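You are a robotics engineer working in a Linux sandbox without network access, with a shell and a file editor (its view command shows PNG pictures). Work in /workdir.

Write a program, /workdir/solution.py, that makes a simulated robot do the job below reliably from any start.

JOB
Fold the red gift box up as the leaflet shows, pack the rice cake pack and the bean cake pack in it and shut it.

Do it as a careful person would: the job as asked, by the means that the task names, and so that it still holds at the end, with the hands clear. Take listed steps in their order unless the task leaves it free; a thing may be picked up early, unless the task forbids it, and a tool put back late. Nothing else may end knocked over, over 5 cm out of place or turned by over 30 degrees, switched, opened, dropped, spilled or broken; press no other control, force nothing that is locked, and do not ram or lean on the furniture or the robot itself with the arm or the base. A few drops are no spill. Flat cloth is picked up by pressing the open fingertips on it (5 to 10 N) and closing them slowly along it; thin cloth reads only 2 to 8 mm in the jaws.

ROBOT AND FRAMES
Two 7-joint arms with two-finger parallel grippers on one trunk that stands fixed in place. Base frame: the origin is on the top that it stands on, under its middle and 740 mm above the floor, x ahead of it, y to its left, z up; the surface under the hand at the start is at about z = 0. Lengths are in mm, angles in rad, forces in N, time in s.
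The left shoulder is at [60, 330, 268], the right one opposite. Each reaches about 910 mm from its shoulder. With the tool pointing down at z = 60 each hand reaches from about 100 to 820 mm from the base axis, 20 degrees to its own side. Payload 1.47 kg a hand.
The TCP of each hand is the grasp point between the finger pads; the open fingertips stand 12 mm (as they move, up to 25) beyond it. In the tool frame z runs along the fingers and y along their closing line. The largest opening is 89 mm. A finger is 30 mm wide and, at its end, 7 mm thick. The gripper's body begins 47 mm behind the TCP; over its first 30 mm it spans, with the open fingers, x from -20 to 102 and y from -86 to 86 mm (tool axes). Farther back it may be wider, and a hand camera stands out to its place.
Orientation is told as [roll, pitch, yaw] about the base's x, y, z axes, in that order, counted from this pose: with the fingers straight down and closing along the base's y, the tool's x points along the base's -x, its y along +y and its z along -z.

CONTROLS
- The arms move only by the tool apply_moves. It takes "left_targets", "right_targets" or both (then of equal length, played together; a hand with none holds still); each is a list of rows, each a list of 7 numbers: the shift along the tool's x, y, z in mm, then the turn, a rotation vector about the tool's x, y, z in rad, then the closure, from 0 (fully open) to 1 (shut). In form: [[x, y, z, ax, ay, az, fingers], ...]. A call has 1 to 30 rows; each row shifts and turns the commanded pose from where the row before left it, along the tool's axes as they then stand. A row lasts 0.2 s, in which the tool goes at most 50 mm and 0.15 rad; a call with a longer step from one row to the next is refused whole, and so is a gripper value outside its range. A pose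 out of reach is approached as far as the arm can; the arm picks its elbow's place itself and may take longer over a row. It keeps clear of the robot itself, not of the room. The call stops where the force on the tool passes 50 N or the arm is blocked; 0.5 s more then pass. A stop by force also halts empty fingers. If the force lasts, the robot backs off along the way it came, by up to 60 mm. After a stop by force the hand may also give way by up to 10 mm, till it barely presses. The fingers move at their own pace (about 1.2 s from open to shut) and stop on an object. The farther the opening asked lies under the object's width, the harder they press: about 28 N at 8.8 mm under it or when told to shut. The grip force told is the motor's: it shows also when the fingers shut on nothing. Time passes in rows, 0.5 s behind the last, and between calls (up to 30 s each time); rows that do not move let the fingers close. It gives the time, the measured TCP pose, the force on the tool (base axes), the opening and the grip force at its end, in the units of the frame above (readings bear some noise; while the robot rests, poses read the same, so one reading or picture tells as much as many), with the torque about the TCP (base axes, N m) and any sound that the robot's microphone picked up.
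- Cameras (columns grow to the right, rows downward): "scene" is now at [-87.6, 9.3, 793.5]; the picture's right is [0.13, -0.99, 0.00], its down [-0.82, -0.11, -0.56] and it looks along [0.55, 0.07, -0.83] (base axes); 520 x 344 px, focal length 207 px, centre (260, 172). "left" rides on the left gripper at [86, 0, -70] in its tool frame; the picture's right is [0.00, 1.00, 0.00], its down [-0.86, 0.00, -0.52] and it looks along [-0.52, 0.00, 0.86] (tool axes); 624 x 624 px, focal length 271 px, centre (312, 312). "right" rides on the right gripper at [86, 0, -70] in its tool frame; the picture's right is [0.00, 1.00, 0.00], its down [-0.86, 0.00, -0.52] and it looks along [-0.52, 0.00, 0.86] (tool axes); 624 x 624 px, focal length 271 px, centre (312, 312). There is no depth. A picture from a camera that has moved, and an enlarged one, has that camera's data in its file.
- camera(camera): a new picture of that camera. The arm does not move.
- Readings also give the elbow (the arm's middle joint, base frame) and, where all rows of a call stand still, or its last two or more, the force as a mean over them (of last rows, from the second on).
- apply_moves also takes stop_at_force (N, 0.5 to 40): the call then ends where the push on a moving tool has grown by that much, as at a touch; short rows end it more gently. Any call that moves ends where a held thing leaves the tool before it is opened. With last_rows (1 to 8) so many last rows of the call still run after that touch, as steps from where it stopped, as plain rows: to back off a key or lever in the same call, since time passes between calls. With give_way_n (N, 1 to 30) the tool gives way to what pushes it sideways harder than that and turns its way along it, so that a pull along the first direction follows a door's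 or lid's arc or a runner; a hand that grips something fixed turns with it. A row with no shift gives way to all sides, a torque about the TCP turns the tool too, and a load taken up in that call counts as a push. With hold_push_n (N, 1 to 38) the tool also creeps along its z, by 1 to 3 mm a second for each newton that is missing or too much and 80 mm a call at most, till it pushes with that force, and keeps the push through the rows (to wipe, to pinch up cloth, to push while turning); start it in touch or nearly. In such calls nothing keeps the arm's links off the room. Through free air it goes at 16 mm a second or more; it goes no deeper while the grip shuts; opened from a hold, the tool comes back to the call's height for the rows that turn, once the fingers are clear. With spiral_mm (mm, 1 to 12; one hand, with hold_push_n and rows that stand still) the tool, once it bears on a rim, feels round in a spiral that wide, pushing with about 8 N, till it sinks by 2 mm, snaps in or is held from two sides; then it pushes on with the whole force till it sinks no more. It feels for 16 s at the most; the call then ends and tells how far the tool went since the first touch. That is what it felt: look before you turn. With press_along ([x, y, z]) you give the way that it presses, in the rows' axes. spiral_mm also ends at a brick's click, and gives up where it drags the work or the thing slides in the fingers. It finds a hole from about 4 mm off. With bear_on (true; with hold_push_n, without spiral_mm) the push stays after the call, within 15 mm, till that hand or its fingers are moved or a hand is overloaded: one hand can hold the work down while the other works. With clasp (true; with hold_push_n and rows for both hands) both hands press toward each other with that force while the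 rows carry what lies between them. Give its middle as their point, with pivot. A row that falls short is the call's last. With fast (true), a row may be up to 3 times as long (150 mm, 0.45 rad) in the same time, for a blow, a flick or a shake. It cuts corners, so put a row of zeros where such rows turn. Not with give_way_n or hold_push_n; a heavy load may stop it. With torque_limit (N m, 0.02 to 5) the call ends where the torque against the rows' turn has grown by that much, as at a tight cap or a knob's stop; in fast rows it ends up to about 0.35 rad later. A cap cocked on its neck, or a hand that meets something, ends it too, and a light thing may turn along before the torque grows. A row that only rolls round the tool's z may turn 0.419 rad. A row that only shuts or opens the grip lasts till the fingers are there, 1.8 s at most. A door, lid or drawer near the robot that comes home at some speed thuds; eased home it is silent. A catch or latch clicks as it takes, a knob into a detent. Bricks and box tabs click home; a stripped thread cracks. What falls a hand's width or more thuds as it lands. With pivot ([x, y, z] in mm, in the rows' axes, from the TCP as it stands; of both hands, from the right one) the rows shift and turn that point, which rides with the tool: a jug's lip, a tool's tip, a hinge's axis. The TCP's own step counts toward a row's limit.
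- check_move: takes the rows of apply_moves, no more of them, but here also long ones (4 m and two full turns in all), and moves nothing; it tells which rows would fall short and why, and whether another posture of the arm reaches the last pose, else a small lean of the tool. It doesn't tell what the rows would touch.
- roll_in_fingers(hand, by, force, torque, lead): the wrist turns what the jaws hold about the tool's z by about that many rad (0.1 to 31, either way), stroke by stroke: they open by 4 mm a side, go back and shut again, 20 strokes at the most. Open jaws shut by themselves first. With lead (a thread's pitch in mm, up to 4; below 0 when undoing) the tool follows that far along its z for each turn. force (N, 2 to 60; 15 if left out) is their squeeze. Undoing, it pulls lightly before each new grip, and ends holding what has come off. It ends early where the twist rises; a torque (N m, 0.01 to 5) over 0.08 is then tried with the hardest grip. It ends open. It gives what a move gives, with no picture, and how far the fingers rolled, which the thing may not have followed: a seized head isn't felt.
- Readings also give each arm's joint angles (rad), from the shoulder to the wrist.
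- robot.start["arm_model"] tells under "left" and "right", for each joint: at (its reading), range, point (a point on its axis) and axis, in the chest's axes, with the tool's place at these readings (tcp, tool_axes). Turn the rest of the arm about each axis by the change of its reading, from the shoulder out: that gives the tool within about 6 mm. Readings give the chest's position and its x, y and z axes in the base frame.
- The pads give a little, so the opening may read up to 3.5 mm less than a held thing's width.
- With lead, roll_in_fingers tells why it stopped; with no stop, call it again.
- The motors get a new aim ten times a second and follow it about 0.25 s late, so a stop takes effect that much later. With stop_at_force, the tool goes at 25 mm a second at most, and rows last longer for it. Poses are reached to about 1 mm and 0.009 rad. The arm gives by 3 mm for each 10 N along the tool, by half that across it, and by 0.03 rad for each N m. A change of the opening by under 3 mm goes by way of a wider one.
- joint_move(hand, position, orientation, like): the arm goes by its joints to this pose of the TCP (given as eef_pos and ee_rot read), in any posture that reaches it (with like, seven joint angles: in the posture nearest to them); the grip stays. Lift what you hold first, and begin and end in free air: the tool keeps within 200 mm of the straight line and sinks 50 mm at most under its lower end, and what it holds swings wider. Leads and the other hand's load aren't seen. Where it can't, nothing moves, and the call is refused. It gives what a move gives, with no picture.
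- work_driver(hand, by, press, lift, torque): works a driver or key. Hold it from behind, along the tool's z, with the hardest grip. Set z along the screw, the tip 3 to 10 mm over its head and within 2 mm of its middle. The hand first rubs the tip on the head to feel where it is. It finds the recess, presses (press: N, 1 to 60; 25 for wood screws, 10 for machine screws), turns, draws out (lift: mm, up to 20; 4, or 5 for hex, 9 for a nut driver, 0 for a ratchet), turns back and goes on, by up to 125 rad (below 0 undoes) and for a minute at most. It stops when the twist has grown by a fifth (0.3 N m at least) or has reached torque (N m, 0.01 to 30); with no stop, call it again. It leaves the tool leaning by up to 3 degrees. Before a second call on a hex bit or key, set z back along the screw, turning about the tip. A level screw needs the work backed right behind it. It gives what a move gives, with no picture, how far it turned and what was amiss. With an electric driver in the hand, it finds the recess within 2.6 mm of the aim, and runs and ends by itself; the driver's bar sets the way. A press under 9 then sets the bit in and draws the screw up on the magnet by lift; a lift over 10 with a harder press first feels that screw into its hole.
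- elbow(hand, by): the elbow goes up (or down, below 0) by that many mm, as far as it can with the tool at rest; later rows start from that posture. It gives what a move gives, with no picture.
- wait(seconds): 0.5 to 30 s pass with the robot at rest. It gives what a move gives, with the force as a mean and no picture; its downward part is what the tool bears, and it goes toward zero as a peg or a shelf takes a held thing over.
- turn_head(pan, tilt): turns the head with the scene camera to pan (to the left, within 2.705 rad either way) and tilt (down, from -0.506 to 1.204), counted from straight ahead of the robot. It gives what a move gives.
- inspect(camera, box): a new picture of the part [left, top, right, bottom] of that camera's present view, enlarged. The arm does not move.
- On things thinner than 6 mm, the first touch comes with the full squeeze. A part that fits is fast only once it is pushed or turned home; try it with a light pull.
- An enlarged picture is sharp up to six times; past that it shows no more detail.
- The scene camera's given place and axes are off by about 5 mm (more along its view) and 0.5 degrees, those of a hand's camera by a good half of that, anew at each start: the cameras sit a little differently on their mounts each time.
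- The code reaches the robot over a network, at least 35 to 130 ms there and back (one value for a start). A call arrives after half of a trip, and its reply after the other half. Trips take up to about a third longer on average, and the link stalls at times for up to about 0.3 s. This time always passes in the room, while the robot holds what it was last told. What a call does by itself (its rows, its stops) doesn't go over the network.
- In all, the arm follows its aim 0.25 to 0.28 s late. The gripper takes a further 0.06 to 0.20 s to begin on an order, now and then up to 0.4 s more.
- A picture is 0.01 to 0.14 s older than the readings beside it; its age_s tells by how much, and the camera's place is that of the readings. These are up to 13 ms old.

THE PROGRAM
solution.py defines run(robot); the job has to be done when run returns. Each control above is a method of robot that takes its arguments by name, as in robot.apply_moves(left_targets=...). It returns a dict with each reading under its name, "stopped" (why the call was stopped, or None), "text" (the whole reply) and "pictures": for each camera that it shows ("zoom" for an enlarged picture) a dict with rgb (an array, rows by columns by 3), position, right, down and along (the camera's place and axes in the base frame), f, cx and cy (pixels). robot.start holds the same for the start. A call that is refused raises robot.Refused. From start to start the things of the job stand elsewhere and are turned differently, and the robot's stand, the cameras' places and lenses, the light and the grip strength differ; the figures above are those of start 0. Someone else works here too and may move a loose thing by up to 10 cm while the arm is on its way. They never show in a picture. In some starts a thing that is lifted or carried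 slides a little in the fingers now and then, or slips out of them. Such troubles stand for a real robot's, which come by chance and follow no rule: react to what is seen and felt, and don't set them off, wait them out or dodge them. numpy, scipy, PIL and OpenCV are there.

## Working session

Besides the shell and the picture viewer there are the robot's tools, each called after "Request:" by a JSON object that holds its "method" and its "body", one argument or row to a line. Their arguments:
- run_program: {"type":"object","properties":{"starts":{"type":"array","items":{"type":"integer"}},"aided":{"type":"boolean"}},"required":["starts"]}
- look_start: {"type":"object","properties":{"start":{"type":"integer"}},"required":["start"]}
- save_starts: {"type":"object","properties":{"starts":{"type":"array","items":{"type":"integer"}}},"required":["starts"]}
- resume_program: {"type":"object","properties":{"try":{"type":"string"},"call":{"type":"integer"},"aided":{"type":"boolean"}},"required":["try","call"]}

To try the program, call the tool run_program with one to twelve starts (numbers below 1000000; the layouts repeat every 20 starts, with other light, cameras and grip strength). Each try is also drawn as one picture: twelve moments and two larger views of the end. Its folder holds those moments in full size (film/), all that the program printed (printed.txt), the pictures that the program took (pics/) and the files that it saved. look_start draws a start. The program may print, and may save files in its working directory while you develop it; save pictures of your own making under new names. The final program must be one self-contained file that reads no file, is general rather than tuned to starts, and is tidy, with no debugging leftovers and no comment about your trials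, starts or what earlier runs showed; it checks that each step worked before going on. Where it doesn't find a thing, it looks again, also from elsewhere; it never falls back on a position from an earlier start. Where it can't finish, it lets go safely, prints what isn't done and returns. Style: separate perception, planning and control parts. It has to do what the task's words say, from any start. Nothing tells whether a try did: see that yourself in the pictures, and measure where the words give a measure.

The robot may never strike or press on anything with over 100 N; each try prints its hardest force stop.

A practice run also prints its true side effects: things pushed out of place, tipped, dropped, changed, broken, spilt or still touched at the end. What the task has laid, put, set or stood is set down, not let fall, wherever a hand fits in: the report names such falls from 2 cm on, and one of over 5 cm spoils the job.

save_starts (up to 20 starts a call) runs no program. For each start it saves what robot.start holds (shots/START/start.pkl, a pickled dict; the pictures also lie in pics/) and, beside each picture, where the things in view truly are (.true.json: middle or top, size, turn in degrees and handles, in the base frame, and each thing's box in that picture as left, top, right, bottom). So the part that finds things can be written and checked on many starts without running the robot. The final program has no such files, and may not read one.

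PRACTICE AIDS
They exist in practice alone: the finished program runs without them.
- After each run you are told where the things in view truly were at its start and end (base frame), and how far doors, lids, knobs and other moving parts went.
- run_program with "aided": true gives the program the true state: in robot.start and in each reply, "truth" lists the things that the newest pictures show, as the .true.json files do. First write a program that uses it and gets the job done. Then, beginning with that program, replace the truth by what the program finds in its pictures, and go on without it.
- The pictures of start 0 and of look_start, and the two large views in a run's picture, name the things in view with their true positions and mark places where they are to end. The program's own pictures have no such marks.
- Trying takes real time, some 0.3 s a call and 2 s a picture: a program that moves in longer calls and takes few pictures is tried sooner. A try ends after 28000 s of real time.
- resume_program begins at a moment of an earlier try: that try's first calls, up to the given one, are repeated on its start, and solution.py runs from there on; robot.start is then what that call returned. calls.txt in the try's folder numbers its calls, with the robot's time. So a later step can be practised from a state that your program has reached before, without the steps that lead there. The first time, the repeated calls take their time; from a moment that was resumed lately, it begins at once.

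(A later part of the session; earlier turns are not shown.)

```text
truly, at the start (base frame, mm): red gift box middle [429.0, -56.0, 2.0], turned 53.0 degrees; rice cake pack middle [738.0, -263.0, 17.0], turned -141.0 degrees; red gift box inside top [427.0, -55.0, 3.0], turned 53.0 degrees; bean cake pack middle [801.0, -340.0, 17.0], turned -141.0 degrees; red gift box right side middle [500.0, 37.0, 2.0], turned to -0.0 degrees (shut 90.0, open 0.0); red gift box right back ear middle [428.0, 92.0, 2.0], turned to 0.0 degrees (shut 90.0, open 0.0); red gift box back wall middle [354.0, 2.0, 2.0], turned to -0.0 degrees (shut 90.0, open 0.0); red gift box right front ear middle [572.0, -18.0, 2.0], turned to -0.0 degrees (shut 90.0, open 0.0); red gift box right lid wing middle [343.0, 141.0, 2.0], turned to 0.0 degrees (shut 90.0, open 0.0); leaflet middle [222.0, -256.0, 133.0], turned 133.0 degrees; red gift box front wall middle [504.0, -113.0, 2.0], turned to -0.0 degrees (shut 90.0, open 0.0); red gift box lid middle [283.0, 57.0, 2.0], turned to -0.0 degrees (shut 90.0, open 0.0); red gift box wall top middle [531.0, -134.0, 2.0], turned to -0.0 degrees (shut 90.0, open 0.0); red gift box left side middle [358.0, -149.0, 2.0], turned to -0.0 degrees (shut 90.0, open 0.0); red gift box left back ear middle [286.0, -94.0, 2.0], turned to 0.0 degrees (shut 90.0, open 0.0); red gift box inner wall middle [557.0, -154.0, 2.0], turned to -0.0 degrees (shut 90.0, open 0.0)
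truly, at the end (base frame, mm): red gift box middle [388.0, -10.0, 2.0], turned 45.0 degrees; rice cake pack middle [385.0, 0.0, 12.0], turned -134.0 degrees; red gift box inside top [387.0, -8.0, 3.0], turned 45.0 degrees; bean cake pack middle [388.0, 2.0, 30.0], turned -136.0 degrees; red gift box left lid wing middle [225.0, 40.0, 92.0], turned to 94.0 degrees (shut 90.0, open 0.0); red gift box lid flap middle [240.0, 139.0, 133.0], turned to 50.1 degrees (shut 90.0, open 0.0); red gift box wall top middle [431.0, -53.0, 63.0], turned to 86.1 degrees (shut 90.0, open 0.0); red gift box lid middle [274.0, 104.0, 73.0], turned to -0.1 degrees (shut 90.0, open 0.0); red gift box inner wall middle [429.0, -50.0, 33.0], turned to 93.2 degrees (shut 90.0, open 0.0); red gift box front wall middle [434.0, -55.0, 32.0], turned to 89.6 degrees (shut 90.0, open 0.0); red gift box right side middle [450.0, 52.0, 32.0], turned to 89.7 degrees (shut 90.0, open 0.0); red gift box left back ear middle [303.0, -6.0, 32.0], turned to 86.7 degrees (shut 90.0, open 0.0); red gift box right lid wing middle [339.0, 154.0, 92.0], turned to 94.5 degrees (shut 90.0, open 0.0); red gift box right back ear middle [385.0, 74.0, 32.0], turned to 88.5 degrees (shut 90.0, open 0.0); red gift box back wall middle [325.0, 53.0, 20.0], turned to 36.3 degrees (shut 90.0, open 0.0); red gift box left side middle [327.0, -71.0, 32.0], turned to 89.1 degrees (shut 90.0, open 0.0)
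truly, parts that move: red gift box right side turns from 90 (shut) to 0 (open) degrees: -0 at the start, -0 to 136.6 on the way, 89.7 at the end; red gift box right back ear turns from 90 (shut) to 0 (open) degrees: 0 at the start, -3.8 to 159.9 on the way, 88.5 at the end; red gift box back wall turns from 90 (shut) to 0 (open) degrees: -0 at the start, -0.1 to 88.1 on the way, 36.3 at the end; red gift box right front ear turns from 90 (shut) to 0 (open) degrees: -0 at the start, -3.8 to 161.9 on the way, 89.6 at the end; red gift box right lid wing turns from 90 (shut) to 0 (open) degrees: 0 at the start, 0 to 163.5 on the way, 94.5 at the end; red gift box front wall turns from 90 (shut) to 0 (open) degrees: -0 at the start, -0 to 90.4 on the way, 89.6 at the end; red gift box lid turns from 90 (shut) to 0 (open) degrees: -0 at the start, -0.1 to 7.9 on the way, -0.1 at the end; red gift box wall top turns from 90 (shut) to 0 (open) degrees: -0 at the start, -0 to 89.4 on the way, 86.1 at the end
FAILED 656 584:a pose is out of reach 606:a pose is out of reach 629:a pose is out of reach 652:a pose is out of reach

start 36: the program ran to its end; ended at 568 s after 509 calls; force stops 0; side effects: none; picture: runs/055_start36/film.png
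truly, at the start (base frame, mm): red gift box middle [293.0, 151.0, 2.0], turned 82.0 degrees; rice cake pack middle [643.0, 46.0, 17.0], turned 3.0 degrees; red gift box inside top [291.0, 151.0, 3.0], turned 82.0 degrees; bean cake pack middle [638.0, 146.0, 17.0], turned 3.0 degrees; leaflet middle [315.0, -101.0, 133.0], turned 178.0 degrees; red gift box right front ear middle [399.0, 254.0, 2.0], turned to -0.0 degrees (shut 90.0, open 0.0); red gift box left front ear middle [366.0, 23.0, 2.0], turned to -0.0 degrees (shut 90.0, open 0.0); red gift box right side middle [309.0, 267.0, 2.0], turned to -0.0 degrees (shut 90.0, open 0.0); red gift box left side middle [276.0, 35.0, 2.0], turned to -0.0 degrees (shut 90.0, open 0.0); red gift box wall top middle [420.0, 133.0, 2.0], turned to -0.0 degrees (shut 90.0, open 0.0); red gift box front wall middle [387.0, 138.0, 2.0], turned to -0.0 degrees (shut 90.0, open 0.0); red gift box inner wall middle [453.0, 128.0, 2.0], turned to -0.0 degrees (shut 90.0, open 0.0); red gift box right back ear middle [220.0, 280.0, 2.0], turned to 0.0 degrees (shut 90.0, open 0.0); red gift box left back ear middle [187.0, 48.0, 2.0], turned to 0.0 degrees (shut 90.0, open 0.0); red gift box back wall middle [199.0, 164.0, 2.0], turned to -0.0 degrees (shut 90.0, open 0.0); bamboo board middle [640.0, 96.0, 6.0], turned 3.0 degrees
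truly, at the end (base frame, mm): red gift box middle [331.0, 165.0, 2.0], turned 91.0 degrees; rice cake pack middle [643.0, 46.0, 17.0], turned 3.0 degrees; red gift box inside top [329.0, 165.0, 3.0], turned 91.0 degrees; bean cake pack middle [638.0, 146.0, 17.0], turned 3.0 degrees; red gift box wall top middle [392.0, 165.0, 64.0], turned to 70.2 degrees (shut 90.0, open 0.0); red gift box inner wall middle [386.0, 165.0, 35.0], turned to 105.6 degrees (shut 90.0, open 0.0); red gift box front wall middle [395.0, 165.0, 32.0], turned to 89.6 degrees (shut 90.0, open 0.0); red gift box right side middle [329.0, 252.0, 32.0], turned to 88.2 degrees (shut 90.0, open 0.0); red gift box left front ear middle [392.0, 107.0, 33.0], turned to 89.7 degrees (shut 90.0, open 0.0); red gift box left side middle [332.0, 77.0, 32.0], turned to 88.2 degrees (shut 90.0, open 0.0); red gift box right back ear middle [268.0, 222.0, 33.0], turned to 88.4 degrees (shut 90.0, open 0.0); red gift box left back ear middle [269.0, 106.0, 33.0], turned to 87.6 degrees (shut 90.0, open 0.0); leaflet middle [315.0, -101.0, 133.0], turned 178.0 degrees; red gift box back wall middle [236.0, 163.0, 2.0], turned to 0.0 degrees (shut 90.0, open 0.0); red gift box right lid wing middle [142.0, 266.0, 2.0], turned to 0.2 degrees (shut 90.0, open 0.0); red gift box lid middle [146.0, 162.0, 2.0], turned to -0.0 degrees (shut 90.0, open 0.0)
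truly, parts that move: red gift box right front ear turns from 90 (shut) to 0 (open) degrees: -0 at the start, -6.7 to 159.3 on the way, 89.7 at the end; red gift box left front ear turns from 90 (shut) to 0 (open) degrees: -0 at the start, -4.2 to 155.4 on the way, 89.7 at the end; red gift box right side turns from 90 (shut) to 0 (open) degrees: -0 at the start, -0 to 138.1 on the way, 88.2 at the end; red gift box left side turns from 90 (shut) to 0 (open) degrees: -0 at the start, -0 to 136.8 on the way, 88.2 at the end; red gift box wall top turns from 90 (shut) to 0 (open) degrees: -0 at the start, -0 to 96.9 on the way, 70.2 at the end; red gift box front wall turns from 90 (shut) to 0 (open) degrees: -0 at the start, -0 to 90.4 on the way, 89.6 at the end; red gift box inner wall turns from 90 (shut) to 0 (open) degrees: -0 at the start, -0 to 105.7 on the way, 105.6 at the end; red gift box right back ear turns from 90 (shut) to 0 (open) degrees: 0 at the start, -6.7 to 160.8 on the way, 88.4 at the end
FAILED 509 509:it does not stay as it should

start 37: the program ran to its end; ended at 660 s after 554 calls; force stops 0; side effects: none; picture: runs/055_start37/film.png
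truly, at the start (base frame, mm): red gift box middle [277.0, 158.0, 2.0], turned 85.0 degrees; rice cake pack middle [741.0, 249.0, 17.0], turned 128.0 degrees; red gift box inside top [276.0, 158.0, 3.0], turned 85.0 degrees; bean cake pack middle [662.0, 187.0, 17.0], turned 128.0 degrees; red gift box right front ear middle [377.0, 267.0, 2.0], turned to -0.0 degrees (shut 90.0, open 0.0); red gift box right side middle [287.0, 275.0, 2.0], turned to -0.0 degrees (shut 90.0, open 0.0); red gift box wall top middle [406.0, 147.0, 2.0], turned to -0.0 degrees (shut 90.0, open 0.0); red gift box inner wall middle [439.0, 145.0, 2.0], turned to -0.0 degrees (shut 90.0, open 0.0); red gift box front wall middle [372.0, 150.0, 2.0], turned to -0.0 degrees (shut 90.0, open 0.0); red gift box left front ear middle [358.0, 34.0, 2.0], turned to -0.0 degrees (shut 90.0, open 0.0); leaflet middle [280.0, -108.0, 133.0], turned 173.0 degrees; red gift box right back ear middle [197.0, 282.0, 2.0], turned to 0.0 degrees (shut 90.0, open 0.0); racket charging dock middle [840.0, -230.0, 301.0], turned -90.0 degrees; bamboo board middle [702.0, 218.0, 6.0], turned 128.0 degrees; red gift box back wall middle [183.0, 165.0, 2.0], turned to -0.0 degrees (shut 90.0, open 0.0); red gift box left side middle [268.0, 41.0, 2.0], turned to -0.0 degrees (shut 90.0, open 0.0)
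truly, at the end (base frame, mm): red gift box middle [451.0, 150.0, 2.0], turned 84.0 degrees; red gift box left lid wing middle [438.0, 70.0, 40.0], turned to 92.8 degrees (shut 90.0, open 0.0); red gift box right lid wing middle [456.0, 231.0, 40.0], turned to 93.9 degrees (shut 90.0, open 0.0); red gift box left side middle [442.0, 64.0, 32.0], turned to 89.4 degrees (shut 90.0, open 0.0); red gift box right side middle [461.0, 236.0, 32.0], turned to 89.4 degrees (shut 90.0, open 0.0); red gift box left front ear middle [505.0, 86.0, 32.0], turned to 89.6 degrees (shut 90.0, open 0.0); red gift box wall top middle [512.0, 143.0, 63.0], turned to 87.6 degrees (shut 90.0, open 0.0); red gift box lid middle [444.0, 151.0, 62.0], turned to 92.8 degrees (shut 90.0, open 0.0); red gift box left back ear middle [384.0, 100.0, 32.0], turned to 89.5 degrees (shut 90.0, open 0.0); red gift box lid flap middle [504.0, 144.0, 35.0], turned to 87.1 degrees (shut 90.0, open 0.0); red gift box inner wall middle [508.0, 144.0, 33.0], turned to 91.7 degrees (shut 90.0, open 0.0); red gift box front wall middle [515.0, 143.0, 32.0], turned to 89.5 degrees (shut 90.0, open 0.0); leaflet middle [280.0, -108.0, 133.0], turned 173.0 degrees; red gift box back wall middle [387.0, 157.0, 32.0], turned to 88.0 degrees (shut 90.0, open 0.0); bamboo board middle [702.0, 218.0, 6.0], turned 128.0 degrees; racket charging dock middle [840.0, -230.0, 301.0], turned -90.0 degrees
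truly, parts that move: red gift box right front ear turns from 90 (shut) to 0 (open) degrees: -0 at the start, -5.9 to 160.5 on the way, 89.6 at the end; red gift box right side turns from 90 (shut) to 0 (open) degrees: -0 at the start, -0 to 137.7 on the way, 89.4 at the end; red gift box wall top turns from 90 (shut) to 0 (open) degrees: -0 at the start, -0 to 89.9 on the way, 87.6 at the end; red gift box inner wall turns from 90 (shut) to 0 (open) degrees: -0 at the start, -0 to 120.2 on the way, 91.7 at the end; red gift box front wall turns from 90 (shut) to 0 (open) degrees: -0 at the start, -0 to 90.4 on the way, 89.5 at the end; red gift box left front ear turns from 90 (shut) to 0 (open) degrees: -0 at the start, -6.6 to 156.6 on the way, 89.6 at the end; red gift box right back ear turns from 90 (shut) to 0 (open) degrees: 0 at the start, -5.9 to 159.8 on the way, 89.5 at the end; red gift box back wall turns from 90 (shut) to 0 (open) degrees: -0 at the start, -0.9 to 90.4 on the way, 88 at the end
DONE 553

start 38: the program ran to its end; ended at 659 s after 536 calls; force stops 0; side effects: none; picture: runs/055_start38/film.png
truly, at the start (base frame, mm): red gift box middle [299.0, 174.0, 2.0], turned 87.0 degrees; rice cake pack middle [720.0, 129.0, 17.0], turned 138.0 degrees; red gift box inside top [297.0, 174.0, 3.0], turned 87.0 degrees; bean cake pack middle [653.0, 54.0, 17.0], turned 138.0 degrees; leaflet middle [308.0, -96.0, 133.0], turned -178.0 degrees; red gift box right front ear middle [394.0, 286.0, 2.0], turned to -0.0 degrees (shut 90.0, open 0.0); red gift box right side middle [304.0, 291.0, 2.0], turned to -0.0 degrees (shut 90.0, open 0.0); red gift box left front ear middle [383.0, 52.0, 2.0], turned to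 -0.0 degrees (shut 90.0, open 0.0); red gift box wall top middle [427.0, 167.0, 2.0], turned to -0.0 degrees (shut 90.0, open 0.0); red gift box inner wall middle [460.0, 166.0, 2.0], turned to -0.0 degrees (shut 90.0, open 0.0); red gift box front wall middle [393.0, 169.0, 2.0], turned to -0.0 degrees (shut 90.0, open 0.0); red gift box left side middle [293.0, 57.0, 2.0], turned to -0.0 degrees (shut 90.0, open 0.0); red gift box right back ear middle [214.0, 295.0, 2.0], turned to 0.0 degrees (shut 90.0, open 0.0); red gift box left back ear middle [203.0, 61.0, 2.0], turned to 0.0 degrees (shut 90.0, open 0.0); red gift box back wall middle [204.0, 178.0, 2.0], turned to -0.0 degrees (shut 90.0, open 0.0); red gift box right lid wing middle [117.0, 287.0, 2.0], turned to 0.0 degrees (shut 90.0, open 0.0)
truly, at the end (base frame, mm): red gift box middle [424.0, 190.0, 2.0], turned 95.0 degrees; red gift box left lid wing middle [427.0, 109.0, 41.0], turned to 92.4 degrees (shut 90.0, open 0.0); red gift box right lid wing middle [413.0, 270.0, 41.0], turned to 92.9 degrees (shut 90.0, open 0.0); red gift box left side middle [431.0, 103.0, 32.0], turned to 89.2 degrees (shut 90.0, open 0.0); red gift box right side middle [417.0, 276.0, 32.0], turned to 89.6 degrees (shut 90.0, open 0.0); red gift box left front ear middle [489.0, 138.0, 32.0], turned to 89.6 degrees (shut 90.0, open 0.0); red gift box wall top middle [485.0, 195.0, 63.0], turned to 87.7 degrees (shut 90.0, open 0.0); red gift box lid middle [417.0, 189.0, 63.0], turned to 91.6 degrees (shut 90.0, open 0.0); red gift box left back ear middle [368.0, 127.0, 32.0], turned to 89.5 degrees (shut 90.0, open 0.0); red gift box lid flap middle [477.0, 194.0, 38.0], turned to 88.2 degrees (shut 90.0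, open 0.0); red gift box inner wall middle [481.0, 195.0, 33.0], turned to 91.6 degrees (shut 90.0, open 0.0); red gift box front wall middle [488.0, 195.0, 32.0], turned to 89.5 degrees (shut 90.0, open 0.0); leaflet middle [308.0, -96.0, 133.0], turned -178.0 degrees; red gift box back wall middle [359.0, 184.0, 32.0], turned to 87.9 degrees (shut 90.0, open 0.0); bamboo board middle [686.0, 91.0, 6.0], turned 138.0 degrees
truly, parts that move: red gift box right front ear turns from 90 (shut) to 0 (open) degrees: -0 at the start, -8 to 159.5 on the way, 89.6 at the end; red gift box right side turns from 90 (shut) to 0 (open) degrees: -0 at the start, -0 to 138.8 on the way, 89.6 at the end; red gift box left front ear turns from 90 (shut) to 0 (open) degrees: -0 at the start, -4.8 to 155.4 on the way, 89.6 at the end; red gift box wall top turns from 90 (shut) to 0 (open) degrees: -0 at the start, -0 to 90.1 on the way, 87.7 at the end; red gift box inner wall turns from 90 (shut) to 0 (open) degrees: -0 at the start, -0 to 121.6 on the way, 91.6 at the end; red gift box front wall turns from 90 (shut) to 0 (open) degrees: -0 at the start, -0 to 90.4 on the way, 89.5 at the end; red gift box left side turns from 90 (shut) to 0 (open) degrees: -0 at the start, -0 to 137.1 on the way, 89.2 at the end; red gift box right back ear turns from 90 (shut) to 0 (open) degrees: 0 at the start, -8 to 158.6 on the way, 89.5 at the end
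DONE 536
```

```bash
cd /workdir && cat lg.sh && ls runs | tail -30 && wc -l src/*
```

```text
#!/bin/bash
# lg.sh run from to [pattern] [width]
awk -v a=$2 -v b=$3 '$1+0>0{n=$1} n>=a && n<=b' runs/$1/log.txt | grep -E "${4:-.}" | sed -E 's/stopped in row/STOP/; s/\((left|right) hand\)//; s/; the commanded.*//; s/ share / /' | ([ -z "$K" ] && sed -E 's/(rice|bean)=[^ ]*//g' || cat) | cut -c1-${5:-130}
049_start16
049_start19
050_start20
050_start21
050_start22
050_start23
050_start25
050_start26
050_start27
050_start30
050_start31
050_start34
050_start35
050_start36
051_start30
052_start30
053_start26
054_start26
055_start20
055_start21
055_start24
055_start25
055_start26
055_start29
055_start32
055_start33
055_start34
055_start36
055_start37
055_start38
  124 src/10_geometry.py
   69 src/20_box.py
   23 src/22_things.py
   73 src/30_pictures.py
  171 src/32_seebox.py
   84 src/34_seeroom.py
   88 src/36_eyes.py
  112 src/40_arm.py
   48 src/45_reach.py
   79 src/47_grasp.py
  179 src/50_folds.py
   76 src/55_place.py
  140 src/60_control.py
  459 src/70_job.py
   12 src/90_run.py
   97 src/dev.py
 1834 total
```

```bash
cd /workdir && cat src/70_job.py
```

```text
# ======================================================================================
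# The job: moves that the steps share
# ======================================================================================

CLEAR, OVER_LEAFLET = 130.0, LEAFLET_TOP[2] + 45
SWING = {"left": 35.0, "right": 0.0}
PARKED = {"left": (330, 420), "right": (300, -290)}
TRIES = 4


class Bench:
    """Both hands at the box, and what is known of it."""

    def __init__(self, arms, eyes):
        self.arms, self.eyes = arms, eyes
        self.box = self.place = self.room = self.holding = None
        self.folds = dict(FLAT)

    def look(self, *changed, keep_place=False):
        seen = self.eyes.find_box(self.box, self.folds, changed)
        if not seen:
            raise Unfinished("the box is not seen")
        self.box, self.folds = self.box if keep_place else seen[0], seen[1]

    def look_again(self, *changed):
        """Looks for the box, if need be farther round with the hands out of the way, and from above."""
        for make_way, reach in [(lambda: None, 112), (lambda: [self.park(hand) for hand in HANDS], 240),
                                (lambda: self.stand_by("left"), 240)]:
            make_way()
            seen = self.eyes.find_box(self.box, self.folds, changed, reach)
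            if seen:
                self.box, self.folds = seen
                return
        raise Unfinished("the box is not found again")

    def repeat(self, act, worked, *changed):
        """Does act(attempt) and looks at the changed panels, until it has worked."""
        trouble = "it does not stay as it should"
        for attempt in range(TRIES):
            try:
                act(attempt)
            except Unfinished as failure:
                trouble = failure
                self.back_off()
            self.look_again(*changed)
            if worked():
                return
        raise Unfinished(trouble)

    def until(self, act, worked, *changed):
        """The same, with the box brought back to its place before each attempt if it has left it."""
        def act_in_place(attempt):
            self.keep_in_place()
            act(attempt)
        self.repeat(act_in_place, worked, *changed)

    def back_off(self):
        """Lets go and lifts both hands, the one that holds the box down last."""
        for hand in sorted(HANDS, key=lambda hand: bool(self.holding) and self.holding[0] == hand):
            with contextlib.suppress(Unfinished):
                if self.arms.carrying == hand and self.arms.grips(hand):
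                    self.arms.lower(hand, self.arms.aim[hand].tip()[2])
                if self.arms.carrying == hand:
                    self.arms.carrying = None
                if self.arms.grips(hand):
                    self.arms.grip(hand, min(WIDE, self.arms.pose(hand).opening + 12))
                self.rise(hand, self.headroom(), stride=12)

    def headroom(self):
        return max(CLEAR, 35 + Shape(Frame(0, 0, 0), self.folds).points[:, 2].max())

    def rise(self, hand, height=CLEAR, **pace):
        aim = self.arms.aim[hand]
        if self.holding and self.holding[0] == hand:
            self.holding = None
        if aim.tip()[2] < height - 1:
            eased = Pose(self.arms.pose(hand).place, aim.axes, aim.opening)
            way = [eased] + [within_reach(hand, eased.moved(by * UP)) for by in steps(0, height - aim.tip()[2], 40)]
            try:
                self.arms.move(hand, *way, **pace)
            except OutOfReach:
                self.arms.swing_to(hand, way[-1], SWING[hand])

    def hover(self, hand, pose, height=CLEAR, swing=None):
        """Goes through free air to above `pose`."""
        arms, swing = self.arms, SWING[hand] if swing is None else swing
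        gate = self.room and leaflet_gate(self.room, arms.aim[hand], pose, OVER_LEAFLET)
        self.rise(hand, min(height, 200) if gate else height)
        if gate:
            arms.swing_to(hand, gate, SWING[hand])
        arms.swing_to(hand, within_reach(hand, pose.moved(max(0.0, height - pose.tip()[2]) * UP)), swing)
        if abs(arms.aim[hand].opening - pose.opening) > 1:
            arms.grip(hand, pose.opening)

    def approach(self, hand, plan, height=CLEAR, swing=None):
        """Hovers over the pose that `plan` gives for the box, and sees that the box is still there."""
        for _ in range(TRIES):
            pose = plan(self.box)
            self.hover(hand, pose, height, swing)
            self.look()
            off = np.linalg.norm(plan(self.box).place - pose.place)
            if off < 8:
                return plan(self.box)
            if off > 25:
                break
        raise Unfinished("the box has been moved")

    def wait_at(self, hand, pose, height):
        if np.linalg.norm(pose.place - self.arms.aim[hand].place) > 20:
            self.hover(hand, pose, height)

    def stand_by(self, hand):
        self.wait_at(hand, hand_pose(self.box, (40, SIGN[hand] * 150, 200), 0), 200)

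    def park(self, hand):
        self.wait_at(hand, hand_pose(Frame(*PARKED[hand], 0), OVER_LEAFLET * UP, 0), 200 if self.room else OVER_LEAFLET)

    def hold(self, hand, how):
        if self.holding == (hand, how):
            return
        self.stand_by(OTHER[hand])
        pose = self.approach(hand, lambda box: how.pose(box, hand), self.headroom(), how.swing if hand == "left" else 15)
        self.arms.move(hand, pose.moved(10 * UP))
        self.arms.move(hand, pose.moved(-3 * UP), stride=4)
        self.arms.press(hand, self.box.axes @ how.push, slack=3.5)
        self.arms.bear(hand, self.box.axes @ how.push)
        self.holding = hand, how

    def take_side(self, hand, **how):
        self.arms.move(hand, self.approach(hand, lambda box: gripping_side(box, hand, **how).opened(60), self.headroom()))
        self.arms.grip(hand, 0)
        if not self.arms.grips(hand):
            raise Unfinished("the box's side is not in the fingers")

    def let_go(self, hand):
        self.arms.grip(hand, 50)
        self.rise(hand, self.headroom())

    def stroke(self, hand, strokes):
        for poses, pace in strokes:
            self.arms.move(hand, *poses, **pace)

    def drag(self, hand, poses, force):
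        """Presses the fingertips on a thing at the first of these poses and draws it along the others."""
        self.arms.move(hand, poses[0].moved(6 * UP))
        self.arms.press(hand, -force * UP)
        deeper = self.arms.aim[hand].place - poses[0].place
        self.arms.move(hand, *[pose.moved(deeper) for pose in poses[1:]], stride=10, twist=0.08)
        self.rise(hand, 60)

    def drag_blank(self, _):
        self.approach("left", dragging_blank, 80)
        self.drag("left", [dragging_blank(box) for box in [self.box] + self.box.way_to(self.place)], 8)

    def slide_tray(self, _):
        tilt = self.folds["floor"]
        self.stand_by("right")
        self.take_side("left", tilt=tilt)
        self.arms.move("left", *[gripping_side(box, "left", tilt=tilt) for box in self.box.way_to(self.place)])
        self.let_go("left")
        self.box = self.place

    def keep_in_place(self, distance=30, angle=10):
        """Slides the box to its place by the left side. While that is flat, it only needs the room to fold it."""
        def can_begin():
            return FOR_LEFT_SIDE.are_met(self.room, self.box, 200) or self.box.is_near(self.place, 20, 7)
        if self.folds["left side"] < 60:
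            if not self.holding and not can_begin():
                self.repeat(self.drag_blank, can_begin)
        elif not self.box.is_near(self.place, distance, angle):
            self.repeat(self.slide_tray, lambda: self.box.is_near(self.place, 12, 4))

    def make_room(self, needs):
        self.place = needs.best_place(self.room)
        if needs.are_met(self.room, self.box, 30):
            self.keep_in_place(20, 6)
        else:
            self.keep_in_place(8, 3)

    def prise_up(self, hand, panel, camera, opening, angle):
        """Lifts a flat panel by the friction of a pad on its edge."""
        arms, out = self.arms, self.box.axes @ panel.out
        start, *slide = (at_edge(self.box, panel, camera, opening, gap, z) for gap, z in [(7, 10), (7, -0.5), (0, -0.5)])
        arms.move(hand, start)
        arms.move(hand, *slide, stride=4)
        arms.press(hand, -9 * out, slack=6)
        self.box = self.box.shifted(*(arms.pose(hand).tip(out) - slide[-1].tip(out)) @ out * panel.out[:2])
        arms.move(hand, *[arms.aim[hand].moved(panel.length * ((cos(a) - 1) * out + sin(a) * UP)) for a in [2, *steps(0, angle, 5)]])
        arms.move(hand, arms.aim[hand].moved(29 * out), stride=12)


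# ======================================================================================
# The job: its steps
# ======================================================================================

class Job(Bench):
    def __init__(self, arms, eyes):
        super().__init__(arms, eyes)
        self.packed = []

    def steps(self):
        return [("finding the things", self.survey), ("folding the sides up", self.fold_sides),
                ("folding the ears in", self.fold_ears), ("rolling the front wall over", self.fold_front_wall),
                ("folding the back wall up", self.fold_back_wall), ("folding the wings and the flap in", self.fold_wings),
                ("packing the cakes", self.pack_cakes), ("shutting the lid", self.shut_lid)]

    # ---- finding the things

    def survey(self):
        for hand in HANDS:
            self.park(hand)
        self.box = blank = self.eyes.find_blank()
        self.room = self.eyes.find_room(blank)
        self.calibrate("left", [(70, 0, 75, 150), (-30, 0, 60, 110), (20, 10, -100, 150)])
        self.room = self.eyes.find_room(blank)
        self.make_room(FOR_RIGHT_SIDE)
        self.stand_by("left")
        self.calibrate("right", [(40, -50, 0, 150), (0, -70, 90, 130), (0, -50, -75, 130)])

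    def calibrate(self, hand, views):
        """Looks at the flat box from several sides, which shows how the cameras sit on their mounts."""
        for _ in range(TRIES):
            pictures = [self.eyes.close_up(Shape(self.box, FLAT).points, 20)]
            for u, v, camera, height in views:
                self.hover(hand, hand_pose(self.box, (u, v, height), camera), 100)
                pictures.append(self.eyes.take(hand))
            if self.eyes.calibrate(pictures, self.box):
                return self.look_again()
            self.stand_by(hand)
            self.look_again()
        raise Unfinished("the cameras do not agree on the box")

    # ---- folding

    def crease(self, hand, name, hold, camera, most, seconds, least):
        """Bends a panel to `most` for some seconds, so that it stays at `least` or more."""
        arms, panel = self.arms, PANELS[name]

        def bend(attempt):
            def pushing(angle):
                return pushing_panel(self.box, panel, bearing_off_stop, angle)
            self.hold(OTHER[hand], hold)
            bearing_off_stop = off_wrist_stop(hand, self.box, panel.outside(0, panel.length), camera)
            self.approach(hand, lambda _: pushing(20), self.headroom())
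            far = most + 3 * attempt * (self.folds[name] > least - 15)
            if self.folds[name] < 20:
                self.prise_up(hand, panel, bearing_off_stop, 55, 50)
            away = self.box.axes @ panel.out
            arms.move(hand, pushing(21).moved(8 * away), stride=12)
            arms.move(hand, *map(pushing, steps(11, far, 10)))
            arms.wait(seconds)
            arms.move(hand, *map(pushing, steps(far, far - 30, 15)), pushing(min(120, far - 30)).moved(0.4 * far * away + 16 * UP), stride=15)
            self.rise(hand, 100)
            self.folds[name] = least + 7
        self.until(bend, lambda: self.folds[name] >= least, name)

    def fold_sides(self):
        for hand in HANDS:
            self.make_room(FOR_RIGHT_SIDE)
            self.crease(hand, hand + " side", ON_FLOOR, camera=0, most=140, seconds=4, least=70)

    def fold_ear(self, hand, end, gap):
        name = f"{hand} {'front' if end > 0 else 'back'} ear"

        def sweep_in(attempt):
            tight = gap - 2 * attempt * (self.folds[name] > 70)
            self.hold(OTHER[hand], ON_FLOOR)
            self.approach(hand, lambda box: ear_ways(box, hand, end, tight)[0][0], 85)
            (start, *sweep), (*back, up) = ear_ways(self.box, hand, end, tight)
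            self.arms.move(hand, start)
            self.arms.move(hand, *sweep, stride=9)
            self.arms.wait(2)
            self.arms.move(hand, *back, stride=12)
            self.arms.move(hand, up)
            self.folds[name] = 89
        self.until(sweep_in, lambda: self.folds[name] >= 80, name)

    def fold_ears(self):
        for hand, needs, gap in (("right", FOR_RIGHT_SIDE, 19), ("left", FOR_LEFT_EARS, 16)):
            self.make_room(needs)
            for end in (1, -1):
                self.fold_ear(hand, end, gap)

    def raise_front_wall(self):
        arms = self.arms
        self.stand_by("left")
        self.take_side("right", u=-30, camera=180)
        arms.move("right", arms.aim["right"].moved(-5 * UP))
        self.approach("left", lambda box: at_edge(box, inner_wall(), 90, WIDE, 7, 0), self.headroom(), swing=0)
        if self.folds["front wall"] < 10:
            self.prise_up("left", inner_wall(), 90, WIDE, 55)
        arms.grip("left", 0)
        self.stroke("left", raising_strokes(self.box, self.folds["inner wall"] > 50))
        self.folds.update({"front wall": 90, "wall top": 33, "inner wall": max(44, self.folds["inner wall"])})
        self.look("front wall", keep_place=True)
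        if self.folds["front wall"] < 70:
            self.folds.update({"wall top": 12, "inner wall": 0} if self.folds["inner wall"] < 50 else {})
            raise Unfinished("the front wall has not come up")

    def lock_front_wall(self):
        """Presses on the wall top until the tabs click into their slots, while the left hand pinches the wall."""
        arms = self.arms
        self.let_go("right")
        arms.move("right", on_wall_top(self.box, 110), on_wall_top(self.box, 76))
        arms.move("right", on_wall_top(self.box, 64), stride=4)
        for force in (25, 31, 37, 42):
            if not arms.clicked:
                arms.press("right", self.box.axes @ vec(-1, 0, -force))
        arms.grip("left", 30)
        arms.press("right", self.box.axes @ vec(-2, 0, -34))
        arms.wait(2)
        for hand in HANDS:
            self.rise(hand)

    def fold_front_wall(self):
        def roll(_):
            self.raise_front_wall()
            self.folds.update({"wall top": 40, "inner wall": 70})
            self.stroke("left", rolling_strokes(self.box))
            self.lock_front_wall()
            if self.arms.clicked:
                self.folds.update({"wall top": 87, "inner wall": 93, "left side": 89, "right side": 89})
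        self.make_room(FOR_FRONT_WALL)
        self.arms.clicked = False
        self.until(roll, lambda: self.arms.clicked and self.folds["front wall"] > 84, "front wall")

    def fold_back_wall(self):
        """Creases the back wall by tipping the tray over it, which leaves the lid flat for the next step."""
        def tip(_):
            self.hold("right", ON_LID)
            arms.move("left", self.approach("left", lambda box: tipping_tray(box, 0, 10), self.headroom(), swing=0))
            for first in (-6, 26, 58):
                arms.move("left", *[tipping_tray(self.box, angle) for angle in steps(first, first + 32, 6)])
            arms.wait(2)
            arms.move("left", *[tipping_tray(self.box, angle) for angle in steps(90, 45, 9)], tipping_tray(self.box, 45, 20))
            self.stand_by("left")
            self.folds["floor"] = 40
        arms = self.arms
        self.make_room(FOR_WINGS)
        self.until(tip, lambda: self.folds["floor"] > 28, "floor")

    def fold_wings(self):
        def lay_tray(_):
            self.stand_by("right")
            tilt = self.folds["floor"]
            self.approach("left", lambda box: laying_tray(box, tilt + 20), 190)
            for first, last in ((tilt + 26, 0.7 * tilt), (0.7 * tilt, 0)):
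                self.arms.move("left", *[laying_tray(self.box, angle) for angle in steps(first, last, 6)])
            self.rise("left")
            self.folds.update({"floor": 0, "back wall": self.folds["back wall"] + tilt - 3})
        self.crease("left", "left wing", ON_LID, camera=0, most=163, seconds=4, least=88)
        self.crease("right", "flap", ON_LID, camera=-90, most=100, seconds=0.5, least=40)
        self.crease("right", "right wing", ON_LID, camera=0, most=163, seconds=4, least=88)
        self.until(lay_tray, lambda: self.folds["floor"] < 5, "floor", "back wall")
        self.folds["floor"] = 0.0
        self.make_room(FOR_LID)

    # ---- packing

    def in_box(self, pack):
        return np.all(np.abs(self.box.local(pack.origin)[:2]) < (50, 70))

    def bottom(self, pack):
        """The height of what a pack at this place lies on."""
        if self.in_box(pack):
            return CARD + PACK[2] * len(self.packed)
        return BOARD_TOP if self.room.from_board(pack.origin) < 0 else 0.0

    def locate(self, name):
        """Looks for a pack on the board, on the way from there and at the box: from afar, then from above."""
        places = [self.room.board, *self.room.board.way_to(self.box, 2)]
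        for hand in HANDS:
            self.park(hand)
        self.room.board = self.eyes.find_board(self.room.board) or self.room.board
        for hand, place in itertools.product((None, "left"), places):
            if hand:
                self.hover(hand, looking_at(hand, place), 190, swing=0)
            pack = self.eyes.find_pack(name, place, 170, self.bottom, hand)
            if pack:
                return pack
        raise Unfinished(f"the {name} cake pack is not found")

    def close_in(self, hand, name, pack, plan):
        """Goes to just above the pose that `plan` gives for a pack, and sees that it is still there."""
        self.rise(hand, 190)
        self.hover(hand, plan(pack), 90, swing=0)
        self.arms.move(hand, plan(pack).moved(45 * UP))
        seen = self.eyes.find_pack(name, pack, 40, self.bottom, hand)
        seen = seen and Frame(*seen.origin[:2], pack.yaw + wrap(seen.yaw - pack.yaw, 180))
        if not seen or not seen.is_near(pack, 25, 12):
            raise Unfinished(f"the {name} cake pack has left its place")
        return seen

    def tow(self, name, pack):
        """Draws and turns a pack that lies too far away to be grasped."""
        others = [self.locate(other) for other in CAKES if other not in (name, *self.packed)]
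        tow = plan_tow(pack, self.bottom(pack), self.room, others)
        if not tow:
            raise Unfinished(f"the {name} cake pack is out of reach")
        hand, pack, goal, plan = tow
        pack = self.close_in(hand, name, pack, plan)
        self.drag(hand, [plan(place) for place in [pack] + pack.way_to(goal)], 5)

    def carry_in(self, name):
        arms, pack = self.arms, self.locate(name)
        for _ in range(2):
            if not plan_grasp(pack, self.bottom(pack), self.room):
                self.tow(name, pack)
                pack = self.locate(name)
        bottom, level = self.bottom(pack), self.bottom(self.box)
        grasp = plan_grasp(pack, bottom, self.room)
        if not grasp:
            raise Unfinished(f"the {name} cake pack is out of reach")
        hand, squeeze = grasp.hand, PACK[1] - 8
        pack = self.close_in(hand, name, facing_away(hand, pack), lambda place: grasp.pose(place, bottom, 72))
        arms.move(hand, grasp.pose(pack, bottom + 35, 72), grasp.pose(pack, bottom, 72), stride=15)
        arms.grip(hand, squeeze)
        if not arms.grips(hand):
            raise Unfinished(f"the {name} cake pack is not in the fingers")
        arms.carrying = hand
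        self.rise(hand, 85, stride=15)
        self.approach(hand, lambda box: grasp.pose(grasp.place_in(box), 80, squeeze), 80)
        place = grasp.place_in(self.box)
        held = self.eyes.find_pack(name, place, 32, lambda _: 80, hand) or place
        arms.move(hand, grasp.pose(place.shifted(-place.local(held.origin)[0], 0), 72, squeeze))
        arms.lower(hand, 72 - level + 8)
        arms.carrying = None
        arms.grip(hand, PACK[1] + 10)
        self.rise(hand)

    def pack_cakes(self):
        def lies_in_box(name):
            self.park("right")
            self.hover("left", hand_pose(self.box, (-9, 0, CLEAR), -90, 58), CLEAR)
            pack = self.eyes.find_pack(name, self.box, 48, self.bottom, "left")
            return pack and lets_lid_shut(self.box, pack)
        packs = {name: self.locate(name) for name in CAKES}
        for name in packing_order(packs, self.room):
            self.until(lambda _: self.carry_in(name), lambda: lies_in_box(name))
            self.packed.append(name)

    # ---- shutting

    def shut_lid(self):
        def shut(_):
            self.hold("left", ON_RIM)
            self.look()
            strokes = lid_strokes(self.box, min(self.folds["back wall"], 60), min(self.folds["lid"], 50))
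            if self.folds["lid"] > 70 and self.folds["flap"] > 75:
                strokes = strokes[-3:]
            self.hover("right", strokes[0][0][0], self.headroom())
            self.stroke("right", strokes)
            self.arms.wait(3)
            for hand in ("right", "left"):
                self.stand_by(hand)
            self.folds.update({"back wall": 89, "lid": 91, "flap": 88})
        self.until(shut, lambda: self.folds["back wall"] + self.folds["lid"] > 175 and self.folds["flap"] > 60, "back wall", "lid", "flap")
```

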